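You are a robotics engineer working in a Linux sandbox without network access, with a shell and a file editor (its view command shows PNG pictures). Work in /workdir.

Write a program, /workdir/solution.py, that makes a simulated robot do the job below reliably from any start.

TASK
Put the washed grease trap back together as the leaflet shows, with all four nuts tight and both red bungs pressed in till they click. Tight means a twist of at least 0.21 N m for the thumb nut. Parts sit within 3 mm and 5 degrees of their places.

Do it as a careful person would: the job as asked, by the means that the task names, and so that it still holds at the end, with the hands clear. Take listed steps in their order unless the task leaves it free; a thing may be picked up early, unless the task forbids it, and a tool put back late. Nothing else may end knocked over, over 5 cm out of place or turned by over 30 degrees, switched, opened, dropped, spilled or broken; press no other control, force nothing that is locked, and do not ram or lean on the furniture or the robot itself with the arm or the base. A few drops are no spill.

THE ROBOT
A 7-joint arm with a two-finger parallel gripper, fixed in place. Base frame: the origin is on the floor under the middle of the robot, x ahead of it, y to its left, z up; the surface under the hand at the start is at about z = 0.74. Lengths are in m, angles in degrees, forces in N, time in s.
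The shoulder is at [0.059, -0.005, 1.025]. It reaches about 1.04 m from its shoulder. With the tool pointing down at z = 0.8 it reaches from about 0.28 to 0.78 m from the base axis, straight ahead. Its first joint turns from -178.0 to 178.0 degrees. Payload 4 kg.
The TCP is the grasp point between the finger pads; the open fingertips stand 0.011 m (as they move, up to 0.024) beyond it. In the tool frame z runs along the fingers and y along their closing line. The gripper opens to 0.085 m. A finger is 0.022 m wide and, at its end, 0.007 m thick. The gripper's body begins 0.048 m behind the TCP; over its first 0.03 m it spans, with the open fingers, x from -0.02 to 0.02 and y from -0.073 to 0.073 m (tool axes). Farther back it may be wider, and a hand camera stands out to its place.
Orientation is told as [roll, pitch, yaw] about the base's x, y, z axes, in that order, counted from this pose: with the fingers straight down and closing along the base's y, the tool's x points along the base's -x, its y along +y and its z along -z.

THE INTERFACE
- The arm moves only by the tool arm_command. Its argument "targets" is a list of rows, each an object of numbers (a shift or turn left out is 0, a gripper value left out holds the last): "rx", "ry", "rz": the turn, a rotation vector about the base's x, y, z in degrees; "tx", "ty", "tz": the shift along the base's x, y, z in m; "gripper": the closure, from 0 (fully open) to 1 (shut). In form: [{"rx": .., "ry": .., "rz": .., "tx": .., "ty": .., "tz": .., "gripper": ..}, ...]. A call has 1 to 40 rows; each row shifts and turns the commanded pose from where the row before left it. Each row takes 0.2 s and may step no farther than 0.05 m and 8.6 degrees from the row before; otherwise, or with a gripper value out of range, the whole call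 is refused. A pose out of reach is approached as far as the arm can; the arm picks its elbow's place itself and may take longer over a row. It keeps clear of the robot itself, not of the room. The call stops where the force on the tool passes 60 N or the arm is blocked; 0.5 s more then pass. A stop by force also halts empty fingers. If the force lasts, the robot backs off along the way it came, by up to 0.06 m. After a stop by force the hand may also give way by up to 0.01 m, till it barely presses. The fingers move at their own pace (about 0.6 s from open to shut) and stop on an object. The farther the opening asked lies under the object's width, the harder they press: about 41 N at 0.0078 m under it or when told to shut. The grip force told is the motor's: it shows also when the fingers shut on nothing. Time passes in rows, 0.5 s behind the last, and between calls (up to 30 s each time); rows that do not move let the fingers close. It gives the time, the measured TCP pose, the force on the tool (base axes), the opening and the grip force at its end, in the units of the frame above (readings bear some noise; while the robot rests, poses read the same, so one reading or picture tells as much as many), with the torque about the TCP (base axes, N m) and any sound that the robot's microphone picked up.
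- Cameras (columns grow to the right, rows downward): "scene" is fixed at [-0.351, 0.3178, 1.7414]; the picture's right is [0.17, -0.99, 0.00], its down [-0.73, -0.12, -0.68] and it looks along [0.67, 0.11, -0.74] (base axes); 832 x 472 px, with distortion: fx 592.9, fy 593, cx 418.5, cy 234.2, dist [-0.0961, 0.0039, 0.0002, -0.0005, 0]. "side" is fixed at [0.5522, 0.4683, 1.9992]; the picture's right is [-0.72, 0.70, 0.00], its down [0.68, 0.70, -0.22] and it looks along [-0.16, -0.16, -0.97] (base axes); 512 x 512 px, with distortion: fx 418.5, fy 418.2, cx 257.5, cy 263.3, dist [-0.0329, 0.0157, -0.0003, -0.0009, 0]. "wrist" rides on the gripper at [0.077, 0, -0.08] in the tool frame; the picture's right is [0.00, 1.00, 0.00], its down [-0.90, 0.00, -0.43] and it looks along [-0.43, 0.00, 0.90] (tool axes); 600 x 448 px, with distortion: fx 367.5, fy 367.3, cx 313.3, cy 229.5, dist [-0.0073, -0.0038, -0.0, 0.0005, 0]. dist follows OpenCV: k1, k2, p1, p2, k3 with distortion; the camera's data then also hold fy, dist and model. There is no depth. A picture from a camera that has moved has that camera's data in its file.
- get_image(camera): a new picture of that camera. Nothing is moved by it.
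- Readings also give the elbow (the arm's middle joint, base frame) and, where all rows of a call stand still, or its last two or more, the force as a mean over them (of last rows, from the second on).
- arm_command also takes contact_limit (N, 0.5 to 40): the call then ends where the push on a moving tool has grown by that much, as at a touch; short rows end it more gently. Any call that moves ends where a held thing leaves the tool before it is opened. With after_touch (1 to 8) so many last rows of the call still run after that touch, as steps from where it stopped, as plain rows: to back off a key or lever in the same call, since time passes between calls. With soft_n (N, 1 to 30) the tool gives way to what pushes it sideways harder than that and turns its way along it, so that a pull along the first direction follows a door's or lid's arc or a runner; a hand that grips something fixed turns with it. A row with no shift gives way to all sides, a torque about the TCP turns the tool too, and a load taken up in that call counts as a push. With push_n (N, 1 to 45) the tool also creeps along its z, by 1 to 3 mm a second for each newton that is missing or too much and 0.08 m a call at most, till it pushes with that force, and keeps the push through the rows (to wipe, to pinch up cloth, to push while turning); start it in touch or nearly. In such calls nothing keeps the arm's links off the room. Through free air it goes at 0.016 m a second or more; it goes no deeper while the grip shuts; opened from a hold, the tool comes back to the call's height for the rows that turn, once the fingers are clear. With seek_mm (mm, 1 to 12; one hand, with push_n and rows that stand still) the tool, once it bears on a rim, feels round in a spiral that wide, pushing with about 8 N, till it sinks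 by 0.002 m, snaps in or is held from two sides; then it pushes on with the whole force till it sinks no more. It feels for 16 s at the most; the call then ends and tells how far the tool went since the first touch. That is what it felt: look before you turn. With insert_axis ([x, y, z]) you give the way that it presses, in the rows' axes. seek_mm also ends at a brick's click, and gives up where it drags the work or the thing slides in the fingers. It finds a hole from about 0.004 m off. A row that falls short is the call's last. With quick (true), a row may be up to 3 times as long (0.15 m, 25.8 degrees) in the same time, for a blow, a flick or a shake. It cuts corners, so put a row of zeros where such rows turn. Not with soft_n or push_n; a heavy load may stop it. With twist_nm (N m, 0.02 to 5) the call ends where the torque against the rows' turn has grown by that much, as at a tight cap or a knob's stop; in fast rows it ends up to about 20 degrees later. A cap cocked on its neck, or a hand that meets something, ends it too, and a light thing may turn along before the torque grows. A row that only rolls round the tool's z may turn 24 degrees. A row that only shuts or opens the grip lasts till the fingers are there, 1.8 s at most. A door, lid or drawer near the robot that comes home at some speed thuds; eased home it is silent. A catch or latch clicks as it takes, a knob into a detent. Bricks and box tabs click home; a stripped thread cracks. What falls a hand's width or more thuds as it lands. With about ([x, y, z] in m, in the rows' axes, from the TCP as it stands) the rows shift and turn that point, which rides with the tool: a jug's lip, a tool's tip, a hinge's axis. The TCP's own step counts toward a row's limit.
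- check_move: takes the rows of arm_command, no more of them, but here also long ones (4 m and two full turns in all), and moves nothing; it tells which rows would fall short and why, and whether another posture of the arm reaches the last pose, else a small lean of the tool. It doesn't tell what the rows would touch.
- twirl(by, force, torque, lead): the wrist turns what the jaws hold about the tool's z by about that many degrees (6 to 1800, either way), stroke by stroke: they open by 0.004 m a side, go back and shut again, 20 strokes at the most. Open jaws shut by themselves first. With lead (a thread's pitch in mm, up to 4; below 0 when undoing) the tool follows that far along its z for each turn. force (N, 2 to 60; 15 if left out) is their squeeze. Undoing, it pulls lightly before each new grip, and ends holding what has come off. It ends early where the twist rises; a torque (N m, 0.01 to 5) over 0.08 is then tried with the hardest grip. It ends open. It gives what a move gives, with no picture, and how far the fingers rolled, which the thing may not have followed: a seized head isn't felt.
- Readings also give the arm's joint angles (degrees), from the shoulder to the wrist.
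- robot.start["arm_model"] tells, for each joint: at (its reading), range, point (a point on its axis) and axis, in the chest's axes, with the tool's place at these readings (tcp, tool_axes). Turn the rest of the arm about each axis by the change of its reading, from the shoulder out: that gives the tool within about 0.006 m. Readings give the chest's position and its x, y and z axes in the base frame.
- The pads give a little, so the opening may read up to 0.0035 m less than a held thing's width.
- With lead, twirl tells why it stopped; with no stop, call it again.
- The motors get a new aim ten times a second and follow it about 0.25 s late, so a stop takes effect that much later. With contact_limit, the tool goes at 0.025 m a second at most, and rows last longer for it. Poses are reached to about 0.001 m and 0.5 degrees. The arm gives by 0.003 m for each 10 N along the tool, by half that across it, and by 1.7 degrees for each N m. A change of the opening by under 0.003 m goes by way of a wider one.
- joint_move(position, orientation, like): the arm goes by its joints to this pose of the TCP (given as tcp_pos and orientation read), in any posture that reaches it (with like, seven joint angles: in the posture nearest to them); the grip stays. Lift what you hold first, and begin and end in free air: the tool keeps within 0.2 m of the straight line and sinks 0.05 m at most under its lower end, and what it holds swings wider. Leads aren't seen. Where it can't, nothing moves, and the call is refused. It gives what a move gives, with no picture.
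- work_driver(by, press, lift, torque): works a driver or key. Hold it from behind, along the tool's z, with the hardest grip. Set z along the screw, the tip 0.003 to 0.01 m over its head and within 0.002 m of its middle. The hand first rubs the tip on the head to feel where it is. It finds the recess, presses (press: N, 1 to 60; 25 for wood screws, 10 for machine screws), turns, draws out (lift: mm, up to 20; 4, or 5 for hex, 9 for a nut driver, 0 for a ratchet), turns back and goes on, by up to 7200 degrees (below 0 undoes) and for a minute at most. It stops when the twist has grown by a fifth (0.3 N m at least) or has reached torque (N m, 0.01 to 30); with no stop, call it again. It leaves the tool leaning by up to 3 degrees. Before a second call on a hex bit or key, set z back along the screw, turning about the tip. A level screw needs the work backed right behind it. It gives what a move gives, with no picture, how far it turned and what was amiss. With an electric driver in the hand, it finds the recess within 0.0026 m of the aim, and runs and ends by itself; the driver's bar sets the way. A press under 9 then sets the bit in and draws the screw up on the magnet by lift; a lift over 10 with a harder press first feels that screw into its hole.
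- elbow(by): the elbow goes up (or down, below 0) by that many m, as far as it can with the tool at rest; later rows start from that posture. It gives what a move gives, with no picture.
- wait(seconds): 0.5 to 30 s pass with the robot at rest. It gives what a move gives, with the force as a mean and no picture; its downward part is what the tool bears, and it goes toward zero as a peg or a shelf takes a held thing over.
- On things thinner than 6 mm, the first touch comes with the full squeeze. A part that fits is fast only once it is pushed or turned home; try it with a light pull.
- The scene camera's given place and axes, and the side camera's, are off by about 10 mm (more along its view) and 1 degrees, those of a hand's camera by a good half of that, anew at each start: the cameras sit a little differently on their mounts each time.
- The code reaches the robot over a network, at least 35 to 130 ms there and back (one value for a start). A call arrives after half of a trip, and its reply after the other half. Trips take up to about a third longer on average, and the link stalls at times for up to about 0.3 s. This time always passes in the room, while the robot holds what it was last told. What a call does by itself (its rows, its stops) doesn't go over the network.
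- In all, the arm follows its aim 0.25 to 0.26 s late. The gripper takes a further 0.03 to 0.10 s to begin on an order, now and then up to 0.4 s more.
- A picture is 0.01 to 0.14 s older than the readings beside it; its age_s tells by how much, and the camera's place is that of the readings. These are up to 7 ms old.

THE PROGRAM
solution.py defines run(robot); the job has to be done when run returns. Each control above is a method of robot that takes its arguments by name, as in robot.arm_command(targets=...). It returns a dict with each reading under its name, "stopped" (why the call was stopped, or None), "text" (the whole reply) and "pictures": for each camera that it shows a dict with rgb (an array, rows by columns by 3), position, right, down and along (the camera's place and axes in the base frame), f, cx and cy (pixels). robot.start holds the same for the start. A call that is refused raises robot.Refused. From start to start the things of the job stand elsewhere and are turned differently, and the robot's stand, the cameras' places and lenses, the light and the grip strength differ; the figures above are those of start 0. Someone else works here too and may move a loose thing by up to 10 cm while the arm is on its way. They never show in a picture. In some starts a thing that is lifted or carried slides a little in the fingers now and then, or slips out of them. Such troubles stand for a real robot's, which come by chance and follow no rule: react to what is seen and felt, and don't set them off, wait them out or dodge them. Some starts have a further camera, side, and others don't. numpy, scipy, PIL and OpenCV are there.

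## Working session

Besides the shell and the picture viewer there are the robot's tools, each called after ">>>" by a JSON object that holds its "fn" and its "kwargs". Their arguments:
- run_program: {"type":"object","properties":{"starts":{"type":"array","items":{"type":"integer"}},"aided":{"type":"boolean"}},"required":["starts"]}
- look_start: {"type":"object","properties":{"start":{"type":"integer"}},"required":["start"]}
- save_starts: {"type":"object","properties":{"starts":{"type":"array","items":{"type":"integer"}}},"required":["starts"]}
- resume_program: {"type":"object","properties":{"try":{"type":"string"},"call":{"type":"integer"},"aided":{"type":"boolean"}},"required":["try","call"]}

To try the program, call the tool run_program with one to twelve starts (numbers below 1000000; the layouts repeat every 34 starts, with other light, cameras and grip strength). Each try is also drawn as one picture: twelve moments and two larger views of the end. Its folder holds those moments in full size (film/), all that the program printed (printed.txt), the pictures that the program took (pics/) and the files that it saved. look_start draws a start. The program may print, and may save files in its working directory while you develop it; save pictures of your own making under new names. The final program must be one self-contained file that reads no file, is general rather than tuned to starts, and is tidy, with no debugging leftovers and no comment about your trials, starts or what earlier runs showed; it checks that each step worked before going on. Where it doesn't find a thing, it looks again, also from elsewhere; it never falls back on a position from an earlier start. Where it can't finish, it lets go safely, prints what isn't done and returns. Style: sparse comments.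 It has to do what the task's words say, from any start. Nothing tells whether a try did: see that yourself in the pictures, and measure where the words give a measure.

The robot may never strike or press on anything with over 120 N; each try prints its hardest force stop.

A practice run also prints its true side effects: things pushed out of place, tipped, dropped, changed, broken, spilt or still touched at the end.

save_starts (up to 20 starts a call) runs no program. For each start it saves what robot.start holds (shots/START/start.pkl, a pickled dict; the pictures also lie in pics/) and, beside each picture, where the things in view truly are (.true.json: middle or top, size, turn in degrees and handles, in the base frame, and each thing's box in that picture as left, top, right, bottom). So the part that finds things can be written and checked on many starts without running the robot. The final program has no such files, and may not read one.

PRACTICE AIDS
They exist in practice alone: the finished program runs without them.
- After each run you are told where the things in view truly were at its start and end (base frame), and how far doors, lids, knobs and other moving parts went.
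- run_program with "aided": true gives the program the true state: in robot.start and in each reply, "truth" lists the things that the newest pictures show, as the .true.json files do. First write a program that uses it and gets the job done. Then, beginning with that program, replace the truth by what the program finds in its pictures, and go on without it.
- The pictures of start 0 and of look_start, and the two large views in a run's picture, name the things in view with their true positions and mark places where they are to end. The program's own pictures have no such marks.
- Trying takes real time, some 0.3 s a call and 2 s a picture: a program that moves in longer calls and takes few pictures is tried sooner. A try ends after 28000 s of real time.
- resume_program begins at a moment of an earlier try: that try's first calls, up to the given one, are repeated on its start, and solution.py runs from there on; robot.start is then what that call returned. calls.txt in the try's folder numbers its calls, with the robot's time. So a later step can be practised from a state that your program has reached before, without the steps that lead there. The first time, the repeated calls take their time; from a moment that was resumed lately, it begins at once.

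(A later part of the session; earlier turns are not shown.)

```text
truly, at the end (base frame, m): grease trap tank middle [0.498, 0.511, 0.808], turned 152.0 degrees; strainer basket middle [0.607, 0.078, 0.794], turned -43.0 degrees; slotted black baffle middle [0.65, 0.251, 0.795], turned 45.0 degrees; blue weir baffle middle [0.617, 0.218, 0.795], turned 45.0 degrees; orange outlet baffle middle [0.682, 0.283, 0.795], turned 45.0 degrees; enzyme cartridge middle [0.696, 0.503, 0.752], turned 155.0 degrees; white standpipe middle [0.408, 0.456, 0.756], turned 62.0 degrees; grey trap bell middle [0.157, 1.118, 0.028], turned 32.0 degrees; grease trap lid middle [0.498, 0.512, 0.878], turned 152.0 degrees; nylon collar middle [0.238, 0.441, 0.748], turned -31.0 degrees; nylon collar middle [0.375, 0.153, 0.744], turned -99.0 degrees; nylon collar middle [0.233, 0.413, 0.748], turned -71.0 degrees; nylon collar middle [0.197, 0.322, 0.744], turned 57.0 degrees; thumb nut middle [0.441, 0.381, 0.747], turned 75.0 degrees; thumb nut middle [0.331, 0.414, 0.751], turned 126.0 degrees; thumb nut middle [0.41, 0.335, 0.751], turned 20.0 degrees
.....................................................................................................................................................................................................................................................................................................................................................................................................................................................................................................................................................................................................................................................................................................................................................................................................................................................................................................................................................................................................................................................................................................................................................................................................................................................................................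....................................................................................................................................................................................................................................................................................................................................................................................................................................................................................................................................................................................................................................................................................................................................................................................................................................................................................................................................................................................................................................................................................................................................................................................................................................................................
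204 v59 356s END left 0 real 448 cpu 59.2

start 3: the program ran to its end; ended at 319 s after 201 calls; force stops 0; side effects: none; picture: runs/027_start3/film.png
truly, at the start (base frame, m): grease trap tank middle [0.474, 0.476, 0.808], turned -28.0 degrees; strainer basket middle [0.571, 0.053, 0.794], turned 89.0 degrees; slotted black baffle middle [0.615, 0.216, 0.795], turned 45.0 degrees; blue weir baffle middle [0.581, 0.182, 0.795], turned 45.0 degrees; orange outlet baffle middle [0.649, 0.25, 0.795], turned 45.0 degrees; enzyme cartridge middle [0.81, 0.225, 0.784], turned 169.0 degrees; white standpipe middle [0.435, 0.077, 0.777], turned 154.0 degrees; grey trap bell middle [0.734, -0.009, 0.773], turned 36.0 degrees; grease trap lid middle [0.065, 0.677, 0.776], turned 129.0 degrees; nylon collar middle [0.326, 0.113, 0.744], turned 82.0 degrees; nylon collar middle [0.109, 0.327, 0.744], turned 115.0 degrees; nylon collar middle [0.252, 0.439, 0.744], turned 150.0 degrees; nylon collar middle [0.156, 0.384, 0.748], turned 81.0 degrees; thumb nut middle [0.244, 0.204, 0.747], turned 106.0 degrees; thumb nut middle [0.269, 0.298, 0.751], turned -175.0 degrees; thumb nut middle [0.343, 0.258, 0.751], turned -45.0 degrees
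truly, at the end (base frame, m): grease trap tank middle [0.474, 0.476, 0.808], turned -28.0 degrees; strainer basket middle [0.571, 0.053, 0.794], turned 89.0 degrees; slotted black baffle middle [0.615, 0.216, 0.795], turned 45.0 degrees; blue weir baffle middle [0.586, 0.178, 0.795], turned 45.0 degrees; orange outlet baffle middle [0.649, 0.25, 0.795], turned 45.0 degrees; enzyme cartridge middle [0.839, 0.129, 0.752], turned -160.0 degrees; white standpipe middle [0.438, 0.26, 0.755], turned 4.0 degrees; grey trap bell middle [0.713, 0.008, 0.773], turned 35.0 degrees; grease trap lid middle [0.474, 0.478, 0.878], turned 152.0 degrees; nylon collar middle [0.326, 0.113, 0.744], turned 82.0 degrees; nylon collar middle [0.109, 0.327, 0.744], turned 115.0 degrees; nylon collar middle [0.203, 0.463, 0.744], turned -146.0 degrees; nylon collar middle [0.156, 0.384, 0.748], turned 81.0 degrees; thumb nut middle [0.244, 0.204, 0.747], turned 106.0 degrees; thumb nut middle [0.269, 0.298, 0.751], turned -175.0 degrees; thumb nut middle [0.332, 0.42, 0.747], turned 27.0 degrees
..........................................................................................................................................................................................................................................................................................................................................................................................................................................................................................................................................................................................................................................................................................................................................................................................................................................................................................................................................................................................................................................................................................................................................................................................................................................................................................................................................................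...............................................................................................................................................................................................................................................................................................................................................................................................................................................................................................................................................................................................................................................................................................................................................................................................................................................................................................................................................................................................................................................................................................................................................................................................
201 v58 319s END left 0 real 392 cpu 40.5

start 4: the program ran to its end; ended at 324 s after 204 calls; force stops 0; side effects: none; picture: runs/027_start4/film.png
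truly, at the start (base frame, m): grease trap tank middle [0.444, 0.492, 0.808], turned 72.0 degrees; strainer basket middle [0.489, 0.157, 0.794], turned 45.0 degrees; slotted black baffle middle [0.579, 0.251, 0.795], turned 45.0 degrees; blue weir baffle middle [0.546, 0.218, 0.795], turned 45.0 degrees; orange outlet baffle middle [0.613, 0.285, 0.795], turned 45.0 degrees; enzyme cartridge middle [0.702, 0.173, 0.788], turned 8.0 degrees; white standpipe middle [0.723, 0.093, 0.773], turned 92.0 degrees; grey trap bell middle [0.47, 0.054, 0.777], turned 130.0 degrees; grease trap lid middle [0.141, 0.703, 0.777], turned -14.0 degrees; nylon collar middle [0.212, 0.393, 0.748], turned -117.0 degrees; nylon collar middle [0.212, 0.499, 0.744], turned -44.0 degrees; nylon collar middle [0.183, 0.346, 0.748], turned -127.0 degrees; nylon collar middle [0.416, 0.017, 0.744], turned -50.0 degrees; thumb nut middle [0.31, 0.3, 0.751], turned 150.0 degrees; thumb nut middle [0.294, 0.151, 0.747], turned -60.0 degrees; thumb nut middle [0.099, 0.353, 0.747], turned 146.0 degrees
truly, at the end (base frame, m): grease trap tank middle [0.444, 0.492, 0.808], turned 72.0 degrees; strainer basket middle [0.489, 0.157, 0.794], turned 45.0 degrees; slotted black baffle middle [0.579, 0.251, 0.795], turned 45.0 degrees; blue weir baffle middle [0.546, 0.218, 0.795], turned 45.0 degrees; orange outlet baffle middle [0.613, 0.285, 0.795], turned 45.0 degrees; enzyme cartridge middle [0.699, 0.201, 0.761], turned -123.0 degrees; white standpipe middle [0.561, 0.065, 0.76], turned -45.0 degrees; grey trap bell middle [0.477, 0.044, 0.777], turned 133.0 degrees; grease trap lid middle [0.445, 0.493, 0.878], turned -108.0 degrees; nylon collar middle [0.212, 0.393, 0.748], turned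 -117.0 degrees; nylon collar middle [0.213, 0.471, 0.744], turned 48.0 degrees; nylon collar middle [0.182, 0.346, 0.748], turned -127.0 degrees; nylon collar middle [0.416, 0.017, 0.744], turned -50.0 degrees; thumb nut middle [0.31, 0.3, 0.751], turned 150.0 degrees; thumb nut middle [0.378, 0.254, 0.766], turned -77.0 degrees; thumb nut middle [0.099, 0.353, 0.747], turned 146.0 degrees
......................................................................................................................................................................................................................................................................................................................................................................................................................................................................................................................................................................................................................................................................................................................................................................................................................................................................................................................................................................................................................................................................................................................................................................................................................................................................................................................................................................................................................................................................................................................................................................................................................................................................................................................................................................................................................................................................................................................................................................................................................................................................................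...................................................................................................................................................................................................................................................................................................................................................................................................................................................................
204 v59 324s END left 0 real 407 cpu 45.9

start 7: the program ran to its end; ended at 338 s after 199 calls; force stops 0; side effects: none; picture: runs/027_start7/film.png
truly, at the start (base frame, m): grease trap tank middle [0.503, 0.442, 0.808], turned -37.0 degrees; strainer basket middle [0.569, 0.12, 0.794], turned 50.0 degrees; slotted black baffle middle [0.693, 0.23, 0.795], turned 45.0 degrees; blue weir baffle middle [0.66, 0.197, 0.795], turned 45.0 degrees; orange outlet baffle middle [0.727, 0.264, 0.795], turned 45.0 degrees; enzyme cartridge middle [0.869, 0.067, 0.784], turned 14.0 degrees; white standpipe middle [0.663, -0.1, 0.773], turned 111.0 degrees; grey trap bell middle [0.675, 0.03, 0.777], turned -92.0 degrees; grease trap lid middle [0.205, 0.703, 0.777], turned -72.0 degrees; nylon collar middle [0.392, 0.24, 0.748], turned -118.0 degrees; nylon collar middle [0.337, 0.36, 0.748], turned 18.0 degrees; nylon collar middle [0.304, 0.207, 0.744], turned -19.0 degrees; nylon collar middle [0.174, 0.395, 0.744], turned 139.0 degrees; thumb nut middle [0.366, 0.328, 0.751], turned -112.0 degrees; thumb nut middle [0.409, 0.162, 0.751], turned -138.0 degrees; thumb nut middle [0.414, 0.277, 0.751], turned 148.0 degrees
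truly, at the end (base frame, m): grease trap tank middle [0.503, 0.442, 0.808], turned -37.0 degrees; strainer basket middle [0.568, 0.119, 0.794], turned 49.0 degrees; slotted black baffle middle [0.691, 0.228, 0.795], turned 45.0 degrees; blue weir baffle middle [0.661, 0.198, 0.795], turned 45.0 degrees; orange outlet baffle middle [0.728, 0.265, 0.795], turned 45.0 degrees; enzyme cartridge middle [0.86, 0.35, 0.752], turned -61.0 degrees; white standpipe middle [0.704, -0.124, 0.756], turned 60.0 degrees; grey trap bell middle [0.643, 0.153, 0.771], turned 52.0 degrees; grease trap lid middle [0.502, 0.442, 0.878], turned -37.0 degrees; nylon collar middle [0.391, 0.241, 0.748], turned -107.0 degrees; nylon collar middle [0.337, 0.36, 0.748], turned 18.0 degrees; nylon collar middle [0.304, 0.207, 0.744], turned -19.0 degrees; nylon collar middle [0.174, 0.395, 0.744], turned 139.0 degrees; thumb nut middle [0.366, 0.328, 0.751], turned -112.0 degrees; thumb nut middle [0.409, 0.162, 0.751], turned -138.0 degrees; thumb nut middle [0.416, 0.275, 0.751], turned 163.0 degrees
......................................................................................................................................................................................................................................................................................................................................................................................................................................................................................................................................................................................................................................................................................................................................................................................................................................................................................................................................................................................................................................................................................................................................................................................................................................................................................................................................................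...................................................................................................................................................................................................................................................................................................................................................................................................................................................................................................................................................................................................................................................................................................................................................................................................................................................................................................................................................................................................................................................................................................................................................................................................
199 v58 338s END left 0 real 455 cpu 58.3

start 9: the program ran to its end; ended at 336 s after 201 calls; force stops 0; side effects: none; picture: runs/027_start9/film.png
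truly, at the start (base frame, m): grease trap tank middle [0.487, 0.419, 0.808], turned -50.0 degrees; strainer basket middle [0.577, 0.12, 0.794], turned -38.0 degrees; slotted black baffle middle [0.691, 0.224, 0.795], turned 45.0 degrees; blue weir baffle middle [0.658, 0.19, 0.795], turned 45.0 degrees; orange outlet baffle middle [0.725, 0.258, 0.795], turned 45.0 degrees; enzyme cartridge middle [0.796, -0.001, 0.784], turned -132.0 degrees; white standpipe middle [0.895, 0.114, 0.773], turned -172.0 degrees; grey trap bell middle [0.637, -0.009, 0.777], turned 45.0 degrees; grease trap lid middle [0.329, 0.755, 0.777], turned 42.0 degrees; nylon collar middle [0.222, 0.363, 0.748], turned 44.0 degrees; nylon collar middle [0.269, 0.422, 0.748], turned 7.0 degrees; nylon collar middle [0.39, 0.117, 0.744], turned -163.0 degrees; nylon collar middle [0.211, 0.293, 0.744], turned -40.0 degrees; thumb nut middle [0.311, 0.316, 0.751], turned -172.0 degrees; thumb nut middle [0.431, 0.249, 0.751], turned -22.0 degrees; thumb nut middle [0.171, 0.432, 0.747], turned -148.0 degrees
truly, at the end (base frame, m): grease trap tank middle [0.487, 0.419, 0.808], turned -50.0 degrees; strainer basket middle [0.577, 0.12, 0.794], turned -38.0 degrees; slotted black baffle middle [0.691, 0.223, 0.795], turned 45.0 degrees; blue weir baffle middle [0.658, 0.19, 0.795], turned 45.0 degrees; orange outlet baffle middle [0.725, 0.258, 0.795], turned 45.0 degrees; enzyme cartridge middle [0.736, -0.01, 0.752], turned 163.0 degrees; white standpipe middle [0.827, 0.101, 0.764], turned 38.0 degrees; grey trap bell middle [0.564, 0.258, 0.776], turned 34.0 degrees; grease trap lid middle [0.488, 0.42, 0.878], turned 130.0 degrees; nylon collar middle [0.222, 0.363, 0.748], turned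 44.0 degrees; nylon collar middle [0.269, 0.421, 0.748], turned 7.0 degrees; nylon collar middle [0.295, 0.398, 0.748], turned 55.0 degrees; nylon collar middle [0.211, 0.293, 0.744], turned -40.0 degrees; thumb nut middle [0.311, 0.316, 0.751], turned -172.0 degrees; thumb nut middle [0.431, 0.249, 0.751], turned -22.0 degrees; thumb nut middle [0.338, 0.35, 0.758], turned 123.0 degrees
........................................................................................................................................................................................................................................................................................................................................................................................................................................................................................................................................................................................................................................................................................................................................................................................................................................................................................................................................................................................................................................................................................................................................................................................................................................................................................................................................................................................................................................................................................................................................................................................................................................................................................................................................................................................................................................................................................................................................................................................................................................................................................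.................................................................................................................................................................................................................................................................................................................................................................................................................................................................
201 v58 336s END left 0 real 409 cpu 43.8

start 12: the program ran to its end; ended at 327 s after 196 calls; force stops 0; side effects: trap plug0 on the floor; picture: runs/027_start12/film.png
truly, at the start (base frame, m): grease trap tank middle [0.412, 0.579, 0.808], turned -47.0 degrees; strainer basket middle [0.525, 0.263, 0.794], turned 45.0 degrees; slotted black baffle middle [0.614, 0.357, 0.795], turned 45.0 degrees; blue weir baffle middle [0.581, 0.324, 0.795], turned 45.0 degrees; orange outlet baffle middle [0.649, 0.391, 0.795], turned 45.0 degrees; enzyme cartridge middle [0.502, 0.135, 0.788], turned -177.0 degrees; white standpipe middle [0.749, 0.444, 0.773], turned 41.0 degrees; grey trap bell middle [0.649, 0.053, 0.773], turned 56.0 degrees; grease trap lid middle [0.079, 0.851, 0.777], turned -38.0 degrees; nylon collar middle [0.251, 0.325, 0.744], turned -61.0 degrees; nylon collar middle [0.2, 0.564, 0.748], turned 36.0 degrees; nylon collar middle [0.359, 0.31, 0.748], turned -38.0 degrees; nylon collar middle [0.317, 0.414, 0.748], turned 63.0 degrees; thumb nut middle [0.219, 0.365, 0.747], turned -71.0 degrees; thumb nut middle [0.212, 0.508, 0.751], turned 71.0 degrees; thumb nut middle [0.372, 0.369, 0.751], turned -88.0 degrees
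truly, at the end (base frame, m): grease trap tank middle [0.412, 0.579, 0.808], turned -47.0 degrees; strainer basket middle [0.525, 0.263, 0.794], turned 45.0 degrees; slotted black baffle middle [0.614, 0.357, 0.795], turned 45.0 degrees; blue weir baffle middle [0.597, 0.307, 0.795], turned 45.0 degrees; orange outlet baffle middle [0.65, 0.386, 0.795], turned 45.0 degrees; enzyme cartridge middle [0.556, 0.139, 0.756], turned -109.0 degrees; white standpipe middle [0.581, 0.498, 0.756], turned 46.0 degrees; grey trap bell middle [0.409, 0.318, 0.769], turned -90.0 degrees; grease trap lid middle [0.412, 0.58, 0.878], turned -47.0 degrees; nylon collar middle [0.251, 0.325, 0.744], turned -61.0 degrees; nylon collar middle [0.2, 0.563, 0.748], turned 36.0 degrees; nylon collar middle [0.359, 0.31, 0.748], turned -38.0 degrees; nylon collar middle [0.316, 0.431, 0.748], turned 58.0 degrees; thumb nut middle [0.219, 0.365, 0.747], turned -71.0 degrees; thumb nut middle [0.261, 0.594, 0.747], turned -164.0 degrees; thumb nut middle [0.372, 0.369, 0.751], turned -88.0 degrees
..........................................................................................................................................................................................................................................................................................................................................................................................................................................................................................................................................................................................................................................................................................................................................................................................................................................................................................................................................................................................................................................................................................................................................................................................................................................................................................................................................................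...............................................................................................................................................................................................................................................................................................................................................................................................................................................................................................................................................................................................................................................................................................................................................................................................................................................................................................................................................................................................................................................................................................................................................................................................
196 v58 327s END left 0 real 430 cpu 48.5

start 13: the program ran to its end; ended at 284 s after 170 calls; force stops 0; side effects: none; picture: runs/027_start13/film.png
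truly, at the start (base frame, m): grease trap tank middle [0.507, 0.493, 0.808], turned 57.0 degrees; strainer basket middle [0.595, 0.121, 0.794], turned 45.0 degrees; slotted black baffle middle [0.685, 0.216, 0.795], turned 45.0 degrees; blue weir baffle middle [0.652, 0.182, 0.795], turned 45.0 degrees; orange outlet baffle middle [0.719, 0.25, 0.795], turned 45.0 degrees; enzyme cartridge middle [0.653, 0.362, 0.784], turned -73.0 degrees; white standpipe middle [0.57, 0.024, 0.777], turned -65.0 degrees; grey trap bell middle [0.854, 0.078, 0.773], turned -39.0 degrees; grease trap lid middle [0.31, 0.654, 0.777], turned -129.0 degrees; nylon collar middle [0.393, 0.286, 0.748], turned -85.0 degrees; nylon collar middle [0.361, 0.254, 0.748], turned 30.0 degrees; nylon collar middle [0.328, 0.305, 0.748], turned -96.0 degrees; nylon collar middle [0.397, 0.226, 0.748], turned 16.0 degrees; thumb nut middle [0.383, 0.126, 0.747], turned 150.0 degrees; thumb nut middle [0.33, 0.358, 0.751], turned 134.0 degrees; thumb nut middle [0.287, 0.393, 0.751], turned 3.0 degrees
truly, at the end (base frame, m): grease trap tank middle [0.507, 0.493, 0.808], turned 57.0 degrees; strainer basket middle [0.595, 0.121, 0.794], turned 45.0 degrees; slotted black baffle middle [0.685, 0.216, 0.795], turned 45.0 degrees; blue weir baffle middle [0.652, 0.182, 0.795], turned 45.0 degrees; orange outlet baffle middle [0.719, 0.25, 0.795], turned 45.0 degrees; enzyme cartridge middle [0.68, 0.416, 0.752], turned -26.0 degrees; white standpipe middle [0.616, 0.474, 0.756], turned -17.0 degrees; grey trap bell middle [0.865, 0.083, 0.768], turned 45.0 degrees; grease trap lid middle [0.508, 0.494, 0.878], turned -123.0 degrees; nylon collar middle [0.392, 0.286, 0.748], turned -85.0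 degrees; nylon collar middle [0.361, 0.254, 0.748], turned 30.0 degrees; nylon collar middle [0.328, 0.305, 0.748], turned -96.0 degrees; nylon collar middle [0.418, 0.255, 0.748], turned 30.0 degrees; thumb nut middle [0.475, 0.309, 0.747], turned 70.0 degrees; thumb nut middle [0.33, 0.358, 0.751], turned 134.0 degrees; thumb nut middle [0.287, 0.393, 0.751], turned 3.0 degrees
................................................................................................................................................................................................................................................................................................................................................................................................................................................................................................................................................................................................................................................................................................................................................................................................................................................................................................................................................................................................................................................................................................................................................................................................................................................................................................................................................................................................................................................................................................................................................................................................................................................................................................................................................................................................................................................................................................................................................................................................................................................................................................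.........................................................................................................................................................................................................................................................................................................................................................................................................................................................
170 v55 284s END left 0 real 343 cpu 46.1

start 18: the program ran to its end; ended at 325 s after 190 calls; force stops 0; side effects: none; picture: runs/027_start18/film.png
truly, at the start (base frame, m): grease trap tank middle [0.503, 0.479, 0.808], turned 50.0 degrees; strainer basket middle [0.565, 0.147, 0.794], turned 117.0 degrees; slotted black baffle middle [0.705, 0.253, 0.795], turned 36.0 degrees; blue weir baffle middle [0.667, 0.225, 0.795], turned 36.0 degrees; orange outlet baffle middle [0.744, 0.281, 0.795], turned 36.0 degrees; enzyme cartridge middle [0.834, 0.18, 0.788], turned 154.0 degrees; white standpipe middle [0.694, -0.044, 0.773], turned -45.0 degrees; grey trap bell middle [0.697, 0.09, 0.777], turned -166.0 degrees; grease trap lid middle [0.258, 0.735, 0.777], turned 33.0 degrees; nylon collar middle [0.38, 0.577, 0.744], turned -154.0 degrees; nylon collar middle [0.355, 0.54, 0.744], turned 2.0 degrees; nylon collar middle [0.337, 0.166, 0.744], turned 125.0 degrees; nylon collar middle [0.383, 0.209, 0.748], turned -81.0 degrees; thumb nut middle [0.285, 0.517, 0.747], turned 176.0 degrees; thumb nut middle [0.337, 0.235, 0.751], turned -13.0 degrees; thumb nut middle [0.546, 0.337, 0.747], turned 141.0 degrees
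truly, at the end (base frame, m): grease trap tank middle [0.503, 0.479, 0.808], turned 50.0 degrees; strainer basket middle [0.565, 0.147, 0.794], turned 117.0 degrees; slotted black baffle middle [0.706, 0.251, 0.795], turned 36.0 degrees; blue weir baffle middle [0.672, 0.215, 0.795], turned 36.0 degrees; orange outlet baffle middle [0.744, 0.281, 0.795], turned 36.0 degrees; enzyme cartridge middle [0.75, 0.535, 0.752], turned -130.0 degrees; white standpipe middle [0.638, 0.058, 0.777], turned -157.0 degrees; grey trap bell middle [1.189, 0.379, 0.768], turned 174.0 degrees; grease trap lid middle [0.503, 0.479, 0.878], turned 50.0 degrees; nylon collar middle [0.377, 0.576, 0.744], turned -170.0 degrees; nylon collar middle [0.355, 0.54, 0.744], turned 2.0 degrees; nylon collar middle [0.337, 0.166, 0.744], turned 125.0 degrees; nylon collar middle [0.383, 0.209, 0.748], turned -81.0 degrees; thumb nut middle [0.329, 0.469, 0.747], turned 176.0 degrees; thumb nut middle [0.337, 0.235, 0.751], turned -13.0 degrees; thumb nut middle [0.546, 0.337, 0.747], turned 141.0 degrees
......................................................................................................................................................................................................................................................................................................................................................................................................................................................................................................................................................................................................................................................................................................................................................................................................................................................................................................................................................................................................................................................................................................................................................................................................................................................................................................................................................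...................................................................................................................................................................................................................................................................................................................................................................................................................................................................................................................................................................................................................................................................................................................................................................................................................................................................................................................................................................................................................................................................................................................................................................................................
190 v55 325s END left 0 real 383 cpu 46.4

start 20: the program ran to its end; ended at 350 s after 200 calls; force stops 0; side effects: none; picture: runs/027_start20/film.png
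truly, at the start (base frame, m): grease trap tank middle [0.506, 0.301, 0.808], turned -45.0 degrees; strainer basket middle [0.596, -0.008, 0.794], turned 115.0 degrees; slotted black baffle middle [0.721, 0.11, 0.795], turned 45.0 degrees; blue weir baffle middle [0.687, 0.076, 0.795], turned 45.0 degrees; orange outlet baffle middle [0.755, 0.144, 0.795], turned 45.0 degrees; enzyme cartridge middle [0.877, -0.039, 0.784], turned 118.0 degrees; white standpipe middle [0.706, 0.265, 0.773], turned 39.0 degrees; grey trap bell middle [0.687, -0.087, 0.777], turned -47.0 degrees; grease trap lid middle [0.272, 0.687, 0.777], turned -36.0 degrees; nylon collar middle [0.337, 0.193, 0.748], turned 127.0 degrees; nylon collar middle [0.248, 0.329, 0.744], turned 0.0 degrees; nylon collar middle [0.424, 0.18, 0.748], turned -117.0 degrees; nylon collar middle [0.367, 0.09, 0.744], turned 120.0 degrees; thumb nut middle [0.359, 0.266, 0.751], turned 39.0 degrees; thumb nut middle [0.406, 0.136, 0.751], turned -101.0 degrees; thumb nut middle [0.41, 0.033, 0.747], turned 90.0 degrees
truly, at the end (base frame, m): grease trap tank middle [0.506, 0.301, 0.808], turned -45.0 degrees; strainer basket middle [0.596, -0.008, 0.794], turned 115.0 degrees; slotted black baffle middle [0.721, 0.11, 0.795], turned 45.0 degrees; blue weir baffle middle [0.687, 0.076, 0.795], turned 45.0 degrees; orange outlet baffle middle [0.755, 0.144, 0.795], turned 45.0 degrees; enzyme cartridge middle [1.13, 0.334, 0.752], turned 54.0 degrees; white standpipe middle [0.524, 0.299, 0.762], turned 6.0 degrees; grey trap bell middle [0.676, -0.083, 0.777], turned -49.0 degrees; grease trap lid middle [0.506, 0.3, 0.878], turned -45.0 degrees; nylon collar middle [0.336, 0.197, 0.748], turned 122.0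 degrees; nylon collar middle [0.519, 0.664, 0.749], turned -109.0 degrees; nylon collar middle [0.424, 0.18, 0.748], turned -117.0 degrees; nylon collar middle [0.367, 0.09, 0.744], turned 120.0 degrees; thumb nut middle [0.359, 0.266, 0.751], turned 39.0 degrees; thumb nut middle [0.317, 0.183, 0.751], turned -77.0 degrees; thumb nut middle [0.41, 0.033, 0.747], turned 90.0 degrees
.............................................................................................................................................................................................................................................................................................................................................................................................................................................................................................................................................................................................................................................................................................................................................................................................................................................................................................................................................................................................................................................................................................................................................................................................................................................................................................................................................................................................................................................................................................................................................................................................................................................................................................................................................................................................................................................................................................................................................................................................................................................................................................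............................................................................................................................................................................................................................................................................................................................................................................................................................................................
200 v61 350s END left 0 real 461 cpu 64.8

start 27: the program ran to its end; ended at 337 s after 204 calls; force stops 0; side effects: none; picture: runs/027_start27/film.png
truly, at the start (base frame, m): grease trap tank middle [0.4, 0.477, 0.808], turned -45.0 degrees; strainer basket middle [0.525, 0.192, 0.794], turned 45.0 degrees; slotted black baffle middle [0.615, 0.286, 0.795], turned 45.0 degrees; blue weir baffle middle [0.581, 0.253, 0.795], turned 45.0 degrees; orange outlet baffle middle [0.649, 0.32, 0.795], turned 45.0 degrees; enzyme cartridge middle [0.582, 0.063, 0.788], turned 173.0 degrees; white standpipe middle [0.597, 0.466, 0.773], turned 154.0 degrees; grey trap bell middle [0.707, 0.046, 0.773], turned 95.0 degrees; grease trap lid middle [0.196, 0.782, 0.777], turned 63.0 degrees; nylon collar middle [0.292, 0.212, 0.744], turned -29.0 degrees; nylon collar middle [0.274, 0.415, 0.748], turned 111.0 degrees; nylon collar middle [0.26, 0.25, 0.744], turned 76.0 degrees; nylon collar middle [0.22, 0.296, 0.744], turned 162.0 degrees; thumb nut middle [0.294, 0.306, 0.751], turned -97.0 degrees; thumb nut middle [0.3, 0.371, 0.751], turned -45.0 degrees; thumb nut middle [0.081, 0.47, 0.747], turned 23.0 degrees
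truly, at the end (base frame, m): grease trap tank middle [0.4, 0.477, 0.808], turned -45.0 degrees; strainer basket middle [0.525, 0.192, 0.794], turned 45.0 degrees; slotted black baffle middle [0.615, 0.286, 0.795], turned 45.0 degrees; blue weir baffle middle [0.581, 0.253, 0.795], turned 45.0 degrees; orange outlet baffle middle [0.649, 0.32, 0.795], turned 45.0 degrees; enzyme cartridge middle [0.577, 0.068, 0.788], turned 173.0 degrees; white standpipe middle [0.579, 0.504, 0.756], turned -155.0 degrees; grey trap bell middle [0.704, 0.032, 0.773], turned 97.0 degrees; grease trap lid middle [0.4, 0.478, 0.878], turned 135.0 degrees; nylon collar middle [0.292, 0.212, 0.744], turned -29.0 degrees; nylon collar middle [0.274, 0.415, 0.748], turned 111.0 degrees; nylon collar middle [0.26, 0.25, 0.744], turned 76.0 degrees; nylon collar middle [0.227, 0.283, 0.744], turned 159.0 degrees; thumb nut middle [0.294, 0.306, 0.751], turned -97.0 degrees; thumb nut middle [0.3, 0.371, 0.751], turned -45.0 degrees; thumb nut middle [0.19, 0.55, 0.747], turned -9.0 degrees
.................................................................................................................................................................................................................................................................................................................................................................................................................................................................................................................................................................................................................................................................................................................................................................................................................................................................................................................................................................................................................................................................................................................................................................................................................................................................................................................................................................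........................................................................................................................................................................................................................................................................................................................................................................................................................................................................................................................................................................................................................................................................................................................................................................................................................................................................................................................................................................................................................................................................................................................................................................................
204 v58 337s END left 0 real 412 cpu 46.4
```

```bash
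cd /workdir; grep -v '^\.\.\.\.' runs/027_start3/printed.txt | grep -A32 -m1 'DROP' | cut -c1-170; cat /tmp/op.txt
```

```text
39 v14 91s NOTE DROP standpipe [0.509 0.302 0.93] 10.3
40 v14 92s !! heard: thud  [-0.46 0.010 -0.050] 44.4
40 v14 92s NOTE fault dropped on purpose <far>
42 v14 95s find again standpipe
46 v16 100s tray moved [2.35 1.43 0.000] 0.694
46 v16 100s tray moved [-1.12 -0.254 0.000] 0.789
46 v16 100s tray moved [-0.152 0.466 0.000] 0.741
46 v16 100s NOTE EXC Traceback (most recent call last):
  File "solution.py", line 2377, in _assemble
    self.mount(self.steps[0])
    ~~~~~~~~~~^^^^^^^^^^^^^^^
  File "solution.py", line 2251, in mount
    fault = self.attempt(seat)
  File "solution.py", line 2239, in attempt
    scene.find_again(hand.dropped, seat.perches)
    ~~~~~~~~~~~~~~~~^^^^^^^^^^^^^^^^^^^^^^^^^^^^
  File "solution.py", line 1455, in find_again
    self.search(thing.shape, cells, 3, [thing.pose], perches)
    ~~~~~~~~~~~^^^^^^^^^^^^^^^^^^^^^^^^^^^^^^^^^^^^^^^^^^^^^^
  File "solution.py", line 1431, in search
    poses = itertools.chain(hunches, *(sweep.best(shape, lift, 7) for lift in lifts))
  File "solution.py", line 1431, in <genexpr>
    poses = itertools.chain(hunches, *(sweep.best(shape, lift, 7) for lift in lifts))
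                                       ~~~~~~~~~~^^^^^^^^^^^^^^^^
  File "solution.py", line 802, in best
    score = self.response(shape.level + lift, points * spin, tangents * spin, radius) / len(points)
            ~~~~~~~~~~~~~^^^^^^^^^^^^^^^^^^^^^^^^^^^^^^^^^^^^^^^^^^^^^^^^^^^^^^^^^^^^
  File "solution.py", line 789, in response
    for layer, part in zip(self.field(level), (kernel.real, kernel.imag)))
                           ~~~~~~~~~~^^^^^^^
  File "solution.py", line 772, in field
    flat = view.flatten(np.log(view.rgb + 60), plane, self.size)
  File "solution.py", line 585, in flatten
```

```bash
cd /workdir; grep -v '^\.\.\.\.' runs/027_start3/printed.txt | grep -A38 -m1 'DROP' | tail -6| cut -c1-250; grep -h -E '^[A-Za-z.0-9]*(Error|error)' runs/027_*/printed.txt | cut -c1-150| sort | uniq -c; cat src/c_vision.py
```

```text
    return cv2.warpPerspective(image, homography, size, flags=cv2.INTER_LINEAR | cv2.WARP_INVERSE_MAP)
           ~~~~~~~~~~~~~~~~~~~^^^^^^^^^^^^^^^^^^^^^^^^^^^^^^^^^^^^^^^^^^^^^^^^^^^^^^^^^^^^^^^^^^^^^^^^
cv2.error: OpenCV(4.12.0) :-1: error: (-5:Bad argument) in function 'warpPerspective'
> Overload resolution failed:
>  - Can't parse 'dsize'. Expected sequence length 2, got 3
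>  - Can't parse 'dsize'. Expected sequence length 2, got 3
     75 cv2.error: OpenCV(4.12.0) :-1: error: (-5:Bad argument) in function 'warpPerspective'
# ---------------------------------------------------------------- the hand's outline (tool axes)

def tip_length(gap):
    return np.interp(gap, [0.0, 0.017, 0.030, 0.042, 0.064, 0.085], [0.024, 0.024, 0.0235, 0.0223, 0.018, 0.011])


def finger_outline(gap):
    """Cross-sections of one finger from tip to knuckle: half width, inner y, outer y and z."""
    half, tip = gap / 2, tip_length(gap)
    return [(0.011, half, half + 0.0075, tip), (0.011, half, half + 0.009, tip - 0.012),
            (0.014, half, half + 0.015, tip - 0.02), (0.014, half, half + 0.02, tip - 0.037),
            (0.02, half, half + 0.032, tip - 0.047), (0.02, 0.01, 0.07, -0.062)]


# ---------------------------------------------------------------- pictures

CUBE = grid(*[(-1, 1)] * 3)


def ramp(value, none, full):
    return np.clip((value - none) / (full - none), 0, 1)


def colour_match(name, rgb):
    hue, vivid, bright = cv2.cvtColor(rgb[None].astype(np.float32), cv2.COLOR_RGB2HSV)[0].T

    def tint(middle, width, least):
        return ramp(np.abs(wrap(hue - middle)), width + 8, width) * ramp(vivid, least / 2, least)

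    plain = ramp(vivid, 0.32, 0.2)
    return {"red": tint(0, 12, 0.24), "orange": tint(26, 9, 0.5),
            "brass": np.maximum(tint(48, 16, 0.2), 0.8 * ramp(bright, 235, 250) * (hue > 40) * (hue < 300)),
            "yellow": tint(52, 14, 0.5), "blue": tint(210, 22, 0.4), "black": ramp(bright, 90, 60),
            "dark": ramp(bright, 170, 130) * plain, "pale": ramp(bright, 70, 110) * plain, "grey": plain,
            "green": tint(125, 35, 0.2), "slate": ramp(bright, 235, 205) * plain}[name]


class Camera:
    """How the hand camera differs from its data sheet."""

    def __init__(self):
        self.offset = np.eye(4)
        self.white = np.ones(3)

    def balance(self, views):
        rgb = np.vstack([view.rgb[::8, ::8].reshape(-1, 3) for view in views])
        rgb = rgb[(rgb.min(1) > 0.65 * rgb.max(1)) & (rgb.min(1) > 80) & (rgb.max(1) < 225)]
        self.white = np.median(rgb / rgb.mean(1, keepdims=True), axis=0)


class View:
    def __init__(self, picture, camera, tool, gap):
        self.lens = np.array([[picture["f"], 0, picture["cx"]],
                              [0, picture.get("fy", picture["f"]), picture["cy"]], [0, 0, 1]])
        rgb = np.asarray(picture["rgb"], np.float32)
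        self.size = rgb.shape[1::-1]
        maps = cv2.initUndistortRectifyMap(self.lens, np.asarray(picture.get("dist", np.zeros(5)), float), None,
                                           self.lens, self.size, cv2.CV_32FC1)
        rgb = cv2.remap(rgb, *maps, cv2.INTER_CUBIC, borderMode=cv2.BORDER_REPLICATE)
        self.rgb = cv2.GaussianBlur(rgb, (0, 0), 0.6).clip(0, 255)
        self.given = shift(picture["position"])
        axes = np.c_[picture["right"], picture["down"], picture["along"]]
        self.given[:3, :3] = Rotation.from_matrix(axes).as_matrix()
        self.camera, self.tool, self.gap = camera, tool, gap
        self.mask_fingers()

    @property
    def pose(self):
        return self.given @ self.camera.offset

    def pixels(self, points):
        rays = apply(inverse(self.pose), points) @ self.lens.T
        return rays[..., :2] / np.maximum(rays[..., 2:], 1e-3)

    def mask_fingers(self, margin=4):
        free = np.pad(np.ones((self.size[1] - 2, self.size[0] - 2), np.uint8), 1)
        sections = [grid((-x, x), (inner, outer), [z]) for x, inner, outer, z in finger_outline(self.gap)]
        for side, pair in itertools.product((-1, 1), zip(sections, sections[1:])):
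            corners = self.pixels(apply(self.tool, np.vstack(pair) * (1, side, 1)))
            cv2.fillConvexPoly(free, cv2.convexHull(corners.round().astype(np.int32)), 0)
        self.free = cv2.erode(free, np.ones((2 * margin + 1,) * 2))

    def shows(self, points, things):
        seen = sample(self.free, self.pixels(points)[None], cv2.INTER_NEAREST)[0] > 0
        for thing in things:
            if seen.any() and len(thing.shape.solids):
                seen[seen] = ~thing.hides(points[seen], self.pose[:3, 3])
        return seen

    def unhidden(self, things, height):
        """The part of the picture in which the things do not hide the level at a height."""
        free, back = self.free.copy(), inverse(self.pose)
        for thing in things:
            for solid in thing.shape.solids[thing.spans()[1] > height + MM]:
                corners = np.maximum(apply(thing.pose, solid[:3] + CUBE * solid[3:6]), (-9, -9, height))
                if apply(back, corners)[:, 2].min() > 0.02:
                    cv2.fillConvexPoly(free, cv2.convexHull(self.pixels(corners).round().astype(np.int32)), 0)
        return free

    def outline(self, thing):
        """Edge points and tangents of a thing as seen from here, and which of them face the camera."""
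        edges, axes = thing.shape.edges, thing.pose[:3, :3]
        sight = unit(apply(inverse(thing.pose), self.pose[:3, 3]) - edges[:, :3])
        points = edges[:, :3] + edges[:, 12:] * unit(np.cross(edges[:, 3:6], sight))
        facing = np.maximum((edges[:, 6:9] * sight).sum(1), (edges[:, 9:12] * sight).sum(1)) >= 0
        return apply(thing.pose, points), edges[:, 3:6] @ axes.T, facing

    def visible_edges(self, thing, others):
        points, _, facing = self.outline(thing)
        return facing & self.shows(points, [thing, *others])

    def skin_colours(self, thing, others):
        skin = thing.shape.skin
        points = apply(thing.pose, skin[:, :3])
        facing = (skin[:, 3:] @ thing.pose[:3, :3].T * unit(self.pose[:3, 3] - points)).sum(1) > 0.2
        rgb = sample(self.rgb, self.pixels(points)[None])[0] / self.camera.white
        return rgb[facing & self.shows(points, [thing, *others])]

    def edges(self):
        """For each of twelve directions, the pixels that lie on an edge running about that way."""
        dx, dy, xx, yy, xy = gradients(np.log(self.rgb + 60))
        edges = cv2.Canny(np.int16(dx * 100), np.int16(dy * 100), 40, 90, L2gradient=True) * self.free > 0
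        normal = np.degrees(np.arctan2(2 * xy, xx - yy)) / 2
        return np.array([edges & (np.abs(wrap(normal + 90 - angle, 180)) < 20) for angle in range(0, 180, 15)])

    def edge_distances(self):
        return np.array([cv2.distanceTransform(np.uint8(~layer), cv2.DIST_L2, 3) for layer in self.edges])

    def misses(self, thing, others, shifts):
        """For each shift of a thing, how far its visible outline is from like edges, in metres."""
        chosen = self.visible_edges(thing, others)
        points, tangents, _ = (column[chosen] for column in self.outline(thing))
        pixels, moves = self.pixels(points), self.pixels(thing.middle + shifts) - self.pixels(thing.middle)
        layers = np.round(heading((self.pixels(points + tangents * 1e-4) - pixels).T) / 15).astype(int) % 12
        columns, rows = np.clip(pixels[:, None] + moves + 0.5, 0, np.subtract(self.size, 1)).astype(int).T
        return self.edge_distances[layers, rows, columns] * norm(self.pose[:3, 3] - thing.middle) / self.lens[0, 0]

    def flatten(self, image, plane, size):
        """The image as it would lie on a plane whose pose is scaled to one unit per pixel."""
        homography = self.lens @ (inverse(self.pose) @ plane)[:3, [0, 1, 3]]
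        return cv2.warpPerspective(image, homography, size, flags=cv2.INTER_LINEAR | cv2.WARP_INVERSE_MAP)


def widened(image, width):
    return cv2.dilate(image, np.ones((width, width)))


def gradients(image):
    """The slopes of a colour image, and their products summed over the colours."""
    dx, dy = cv2.Scharr(image, -1, 1, 0), cv2.Scharr(image, -1, 0, 1)
    return dx, dy, *(cv2.transform(a * b, np.ones((1, 3))) for a, b in ((dx, dx), (dy, dy), (dx, dy)))


def sample(image, pixels, method=cv2.INTER_LINEAR):
    return cv2.remap(image, np.clip(pixels, -9, 9999).astype(np.float32), None, method)


# ---------------------------------------------------------------- fitting shapes to edges

class Match:
    """The edges that pictures show across a thing's outline, and how the outline moves with pose and camera."""

    def __init__(self, sights, reach):
        parts = [self.across(*sight, reach) for sight in sights]
        self.offsets, self.strengths, self.by_pose, self.by_camera, self.slack = map(np.concatenate, zip(*parts))

    @staticmethod
    def across(thing, view, chosen, reach):
        points, tangents, _ = view.outline(thing)
        points, tangents, camera = points[chosen], tangents[chosen], view.pose
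        pixels = view.pixels(points)
        along = unit(view.pixels(points + tangents * 1e-4) - pixels)
        normal = along[:, ::-1] * (-1, 1)
        steps = np.arange(-reach - 1, reach + 1.1, 0.5)
        path = pixels[:, None] + normal[:, None] * steps[:, None]
        left, middle, right = (sample(view.rgb, path + along[:, None] * d, cv2.INTER_CUBIC) for d in (-1.2, 0, 1.2))
        mean = (left + middle + right) / 3
        slope = norm(mean[:, 2:] - mean[:, :-2])
        before, here, after = slope[:, :-2], slope[:, 1:-1], slope[:, 2:]
        peak = (here > before) & (here >= after) & (here > norm(right - left)[:, 2:-2] * 0.8)
        peak &= sample(view.free, path[:, 2:-2], cv2.INTER_NEAREST) > 0
        offsets = steps[2:-2] + peak * 0.25 * (before - after) / np.minimum(before - 2 * here + after, -1e-6)
        strengths = peak * here ** 2 / (here ** 2 + (3 + 0.025 * mean[:, 2:-2].mean(2)) ** 2)

        local = apply(inverse(camera), points)
        scale = view.lens[0, 0] / local[:, 2:]
        pull = scale * np.c_[normal, -(normal * local[:, :2]).sum(1) / local[:, 2]]
        world = pull @ camera[:3, :3].T
        by_pose = np.c_[world, np.radians(np.cross(points, world))]
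        by_camera = -np.c_[pull, np.radians(np.cross(local, pull))]
        return offsets, strengths, by_pose, by_camera, np.maximum(0.7, scale * 0.4 * MM)

    def likeness(self, moved, blur):
        misses = self.offsets - moved[:, None]
        return self.strengths * np.exp(-0.5 * (misses / np.maximum(blur, self.slack)) ** 2)

    def solve(self, slopes, prior, blurs):
        """The step, in units of the prior's spread, that lays the outline on the edges."""
        step = np.zeros(len(prior))
        for blur in blurs:
            likeness = self.likeness(slopes @ step, blur)
            total = likeness.sum(1) + 1e-9
            weights = 0.3 * total / (total + 0.15) / np.maximum(blur, self.slack[:, 0]) ** 2
            targets = (likeness * self.offsets).sum(1) / total
            step = np.linalg.solve((slopes.T * weights) @ slopes + np.eye(len(step)),
                                   slopes.T @ (weights * targets) - prior)
        return step

    def support(self):
        return self.likeness(np.zeros(len(self.offsets)), 1.0).max(1).sum() / (len(self.offsets) + 5)


def freedom(point, shifts, turns=(0, 0, 0), axes=np.eye(3)):
    """Likely motions of a thing (mm along and degrees about axes through a point), as twists in columns."""
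    moves = [np.r_[axis * size * MM, 0, 0, 0] for axis, size in zip(axes.T, shifts) if size]
    moves += [np.r_[np.cross(point, np.radians(axis * size)), axis * size] for axis, size in zip(axes.T, turns) if size]
    return np.array(moves).T


def twisted(pose, twist):
    place = pose[:3, 3]
    return shift(twist[:3] + np.cross(np.radians(twist[3:]), place)) @ swing(place, twist[3:]) @ pose


def sights_of(thing, views, others):
    sights = [(thing, view, view.visible_edges(thing, others)) for view in views]
    return [sight for sight in sights if sight[2].sum() >= 8]


def fit(thing, views, moves, others=(), reaches=(5, 3)):
    """Returns a copy of the thing moved onto the edges in the views, and the share of its outline that they show."""
    thing = Thing(thing.shape, thing.pose)
    sights = sights_of(thing, views, others)
    if not sights:
        return thing, 0.0
    gone = np.zeros(moves.shape[1])
    for reach in reaches:
        match = Match(sights, reach)
        step = match.solve(match.by_pose @ moves, gone, reach * np.array([0.5, 0.4, 0.3, 0.3, 0.2, 0.2]))
        thing.pose = twisted(thing.pose, moves @ step)
        gone += step
    return thing, Match(sights, 3).support()


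def support(thing, views, others=()):
    sights = sights_of(thing, views, others)
    return Match(sights, 3).support() if sights else 0.0


def traced(thing, view):
    """A shape made of those edges of the thing that the view shows, just where it shows them."""
    shape = Shape("trace")
    for sight in sights_of(thing, [view], ()):
        points, tangents, _ = (column[sight[2]] for column in view.outline(thing))
        match = Match([sight], 3)
        likeness, pull = match.likeness(np.zeros(len(points)), 1.5), match.by_pose[:, :3]
        offsets = np.take_along_axis(match.offsets, likeness.argmax(1)[:, None], 1)
        points = apply(inverse(thing.pose), points + pull * offsets / norm(pull)[:, None] ** 2)
        clear = likeness.max(1) > 0.4
        shape.add_edges(points[clear] / MM, tangents[clear] @ thing.pose[:3, :3], 0 * Z, 0 * Z)
    return shape


def colour_share(thing, views, others=(), unseen=0.0):
    if thing.shape.colour is None:
        return 1.0
    rgb = np.vstack([view.skin_colours(thing, others) for view in views])
    return colour_match(thing.shape.colour, rgb).mean() if len(rgb) else unseen


def calibrate(tank, views):
    """Fits the tank's pose and the camera's seat on the hand to the tank's and the open fingertips' edges."""
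    camera, blend = views[0].camera, copy.copy(views[0])
    blend.rgb, blend.free = np.mean([view.rgb for view in views], axis=0), np.ones_like(blend.free)
    tips = (Thing(FINGERTIPS, blend.tool), blend, np.full(len(FINGERTIPS.edges), True))
    tank = Thing(tank.shape, tank.pose)
    moves = freedom(tank.place, (10, 10, 0.3), (0, 0, 3))
    spread = np.array([5 * MM, 5 * MM, 7 * MM, 0.7, 0.7, 0.7])
    gone = np.zeros(10)
    for reach in (24, 16, 10, 6, 6, 4, 3, 3):
        sights = sights_of(tank, views, ())
        if not sights:
            return tank, 0.0
        match = Match(sights + [tips] * (reach < 10), reach)
        match.by_pose[sum(sight[2].sum() for sight in sights):] = 0
        slopes = np.c_[match.by_pose @ moves, match.by_camera * spread]
        step = match.solve(slopes, gone, reach * np.array([0.5, 0.5, 0.4, 0.4, 0.3, 0.3, 0.25, 0.2]))
        tank.pose = twisted(tank.pose, moves @ step[:4])
        camera.offset = camera.offset @ shift((step[4:] * spread)[:3]) @ turn((step[4:] * spread)[3:])
        gone += step
    return tank, support(tank, views)


# ---------------------------------------------------------------- searching for shapes

class Sweep:
    """Searches a patch of the table for outlines that all views agree on at one height."""

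    def __init__(self, views, patch, half, cell=1.5 * MM, coarse=1, screens=()):
        self.views, self.cell, self.coarse, self.screens, self.fields = views, cell, coarse, screens, {}
        self.corner = patch @ shift((-half[0], -half[1], 0))
        self.size = tuple(int(2 * h / cell / coarse) * coarse for h in half)

    def plane(self, height):
        return self.corner @ shift(Z * height) @ np.diag([self.cell, self.cell, 1, 1])

    def strays(self, shape, height):
        """Spots where the views show edges on a shape's colour that no screen accounts for, each with its weight."""
        plane, total, count = self.plane(height), 0.0, 0.7
        width = int(shape.extent / self.cell / 2) * 2 + 3
        for view in self.views:
            free = view.unhidden(self.screens, plane[2, 3])
            tint = colour_match(shape.colour, view.rgb.reshape(-1, 3) / view.camera.white).reshape(free.shape)
            fresh = cv2.erode(free, np.ones((9, 9))) * widened(np.uint8(tint > 0.6), 3)
            marks = [view.flatten(widened(layer * fresh, 3), plane, self.size) for layer in view.edges[::2]]
            share = np.mean([widened(mark, width) for mark in marks], axis=0)
            total, count = total + share, count + np.maximum(share, view.flatten(free, plane, self.size))
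        weight = cv2.blur(total / count, (width, width))
        return [(apply(plane, (column, row, 0)), weight[row, column]) for row, column in peaks(weight, 2 * width + 1)]

    def field(self, height):
        """Edge directions as doubled angles, so that both polarities add up and clutter cancels."""
        key = round(height / MM)
        if key not in self.fields:
            plane = self.plane(height)
            total, count = np.zeros((*self.size[::-1], 2), np.float32), np.float32(0.7)
            for view in self.views:
                flat = view.flatten(np.log(view.rgb + 60), plane, self.size)
                free = view.flatten(view.unhidden(self.screens, plane[2, 3]), plane, self.size)
                _, _, xx, yy, xy = gradients(flat)
                weight = free / (xx + yy + 1.0)
                total += cv2.merge([(xx - yy) * weight, 2 * xy * weight])
                count = count + free
            field = total / count[..., None]
            if self.coarse > 1:
                field = cv2.GaussianBlur(field, (0, 0), 0.8 * self.coarse)[::self.coarse, ::self.coarse]
            self.fields[key] = cv2.split(field)
        return self.fields[key]

    def response(self, level, points, tangents, radius):
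        spots, cells = points + radius * (1 + 1j), np.arange(2 * radius + 1)
        columns, rows = (ramp(np.abs(cells - values[:, None]), 1, 0) for values in (spots.real, spots.imag))
        kernel = (rows.T * -tangents ** 2) @ columns
        return sum(cv2.filter2D(layer, -1, part.astype(np.float32), borderType=cv2.BORDER_CONSTANT)
                   for layer, part in zip(self.field(level), (kernel.real, kernel.imag)))

    def best(self, shape, lift, count, yaws=None):
        """The likeliest poses of a shape that stands so high over the patch, at any of the yaws."""
        edges, cell, period = shape.edges, self.cell * self.coarse, shape.period
        edges = edges[(np.abs(edges[:, 2] - shape.level) < 3 * MM) & (np.abs(edges[:, 5]) < 0.3)]
        points, tangents = edges[:, :2] @ (1, 1j) / cell, edges[:, 3:5] @ (1, 1j)
        radius = int(np.abs(points).max()) + 2
        if yaws is None:
            yaws = np.arange(0, period, period / 2 / radius) if period else [0]
        top, top_yaw = -1, 0
        for yaw in yaws:
            spin = np.exp(1j * np.radians(yaw))
            score = self.response(shape.level + lift, points * spin, tangents * spin, radius) / len(points)
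            top, top_yaw = np.maximum(top, score), np.where(score > top, yaw, top_yaw)
        return [self.corner @ stand(column * cell, row * cell, lift, top_yaw[row, column])
                for row, column in peaks(top, 7)[:count]]

    def find(self, shape, lifts, others, count=1, yaws=None):
        poses = [pose for lift in lifts for pose in self.best(shape, lift, 5 + 2 * count, yaws)]
        return sift(shape, poses, self.views, others)[:count]


def peaks(score, apart):
    rows, columns = np.nonzero((score >= widened(score, apart)) & (score > 0.05))
    return np.c_[rows, columns][np.argsort(-score[rows, columns])]


def sift(shape, poses, views, others, weight=lambda thing: 1.0):
    """The distinct things that rough poses settle on, each with the trust it earns, the best first."""
    found, kept = [], []
    for thing in (Thing(shape, pose) for pose in poses):
        vacant = all(other.distance(thing.middle) > 0 for other in others if other.shape not in (TANK, *TRAYS))
        if (vacant or shape in TRAYS) and colour_share(thing, views, others) > 0.25:
            for reaches in ((10, 6, 4), (5, 3)) if 5 < slant(thing.pose) < 175 and not shape.period else [(5, 3)]:
                thing, _ = fit(thing, views, leeway(thing), others, reaches)
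            found.append((thing, trust(thing, views, others) * weight(thing)))
    for thing, score in sorted(found, key=second, reverse=True):
        if all(norm(thing.middle - other.middle) > 0.016 for other, _ in kept):
            kept.append((thing, score))
    return kept


def tumbles(shape, views, spot, others):
    """The likeliest poses of a round part that lies anyhow near a spot."""
    step, found = shape.extent / 16 + 0.8 * MM, []
    shifts = grid(*[np.arange(-8, 9) * step] * 2, (0, 4 * MM))
    for angle in range(0, 181, 15):
        for yaw in np.linspace(0, 360, int(24 * np.sin(np.radians(angle))) + 1, endpoint=False):
            thing = Thing(shape, stand(*spot, yaw) @ resting(shape, angle))
            near = ramp(np.hstack([view.misses(thing, others, shifts) for view in views]), 1.5 * step, 0)
            scores = near.sum(1) / (near.shape[1] + 20)
            found.append((scores.max(), shift(shifts[scores.argmax()]) @ thing.pose))
    return [pose for _, pose in sorted(found[1:-1], key=first)[-12:] + [found[0], found[-1]]]


def leeway(thing, size=1.0):
    rock = {LID: (2, 2), ORANGE: (0, 2), BLUE: (0, 2), BLACK: (0, 2)}.get(thing.shape, (0, 0))
    if 5 < slant(thing.pose) < 175:
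        return size * freedom(thing.middle, (3, 3, 2), (8, 8, 8))
    return size * freedom(thing.place, (3, 3, 2), (*rock, 2 * bool(thing.shape.period)), thing.pose[:3, :3])


def trust(thing, views, others=()):
    return support(thing, views, others) * (0.4 + 0.6 * colour_share(thing, views, others))
```

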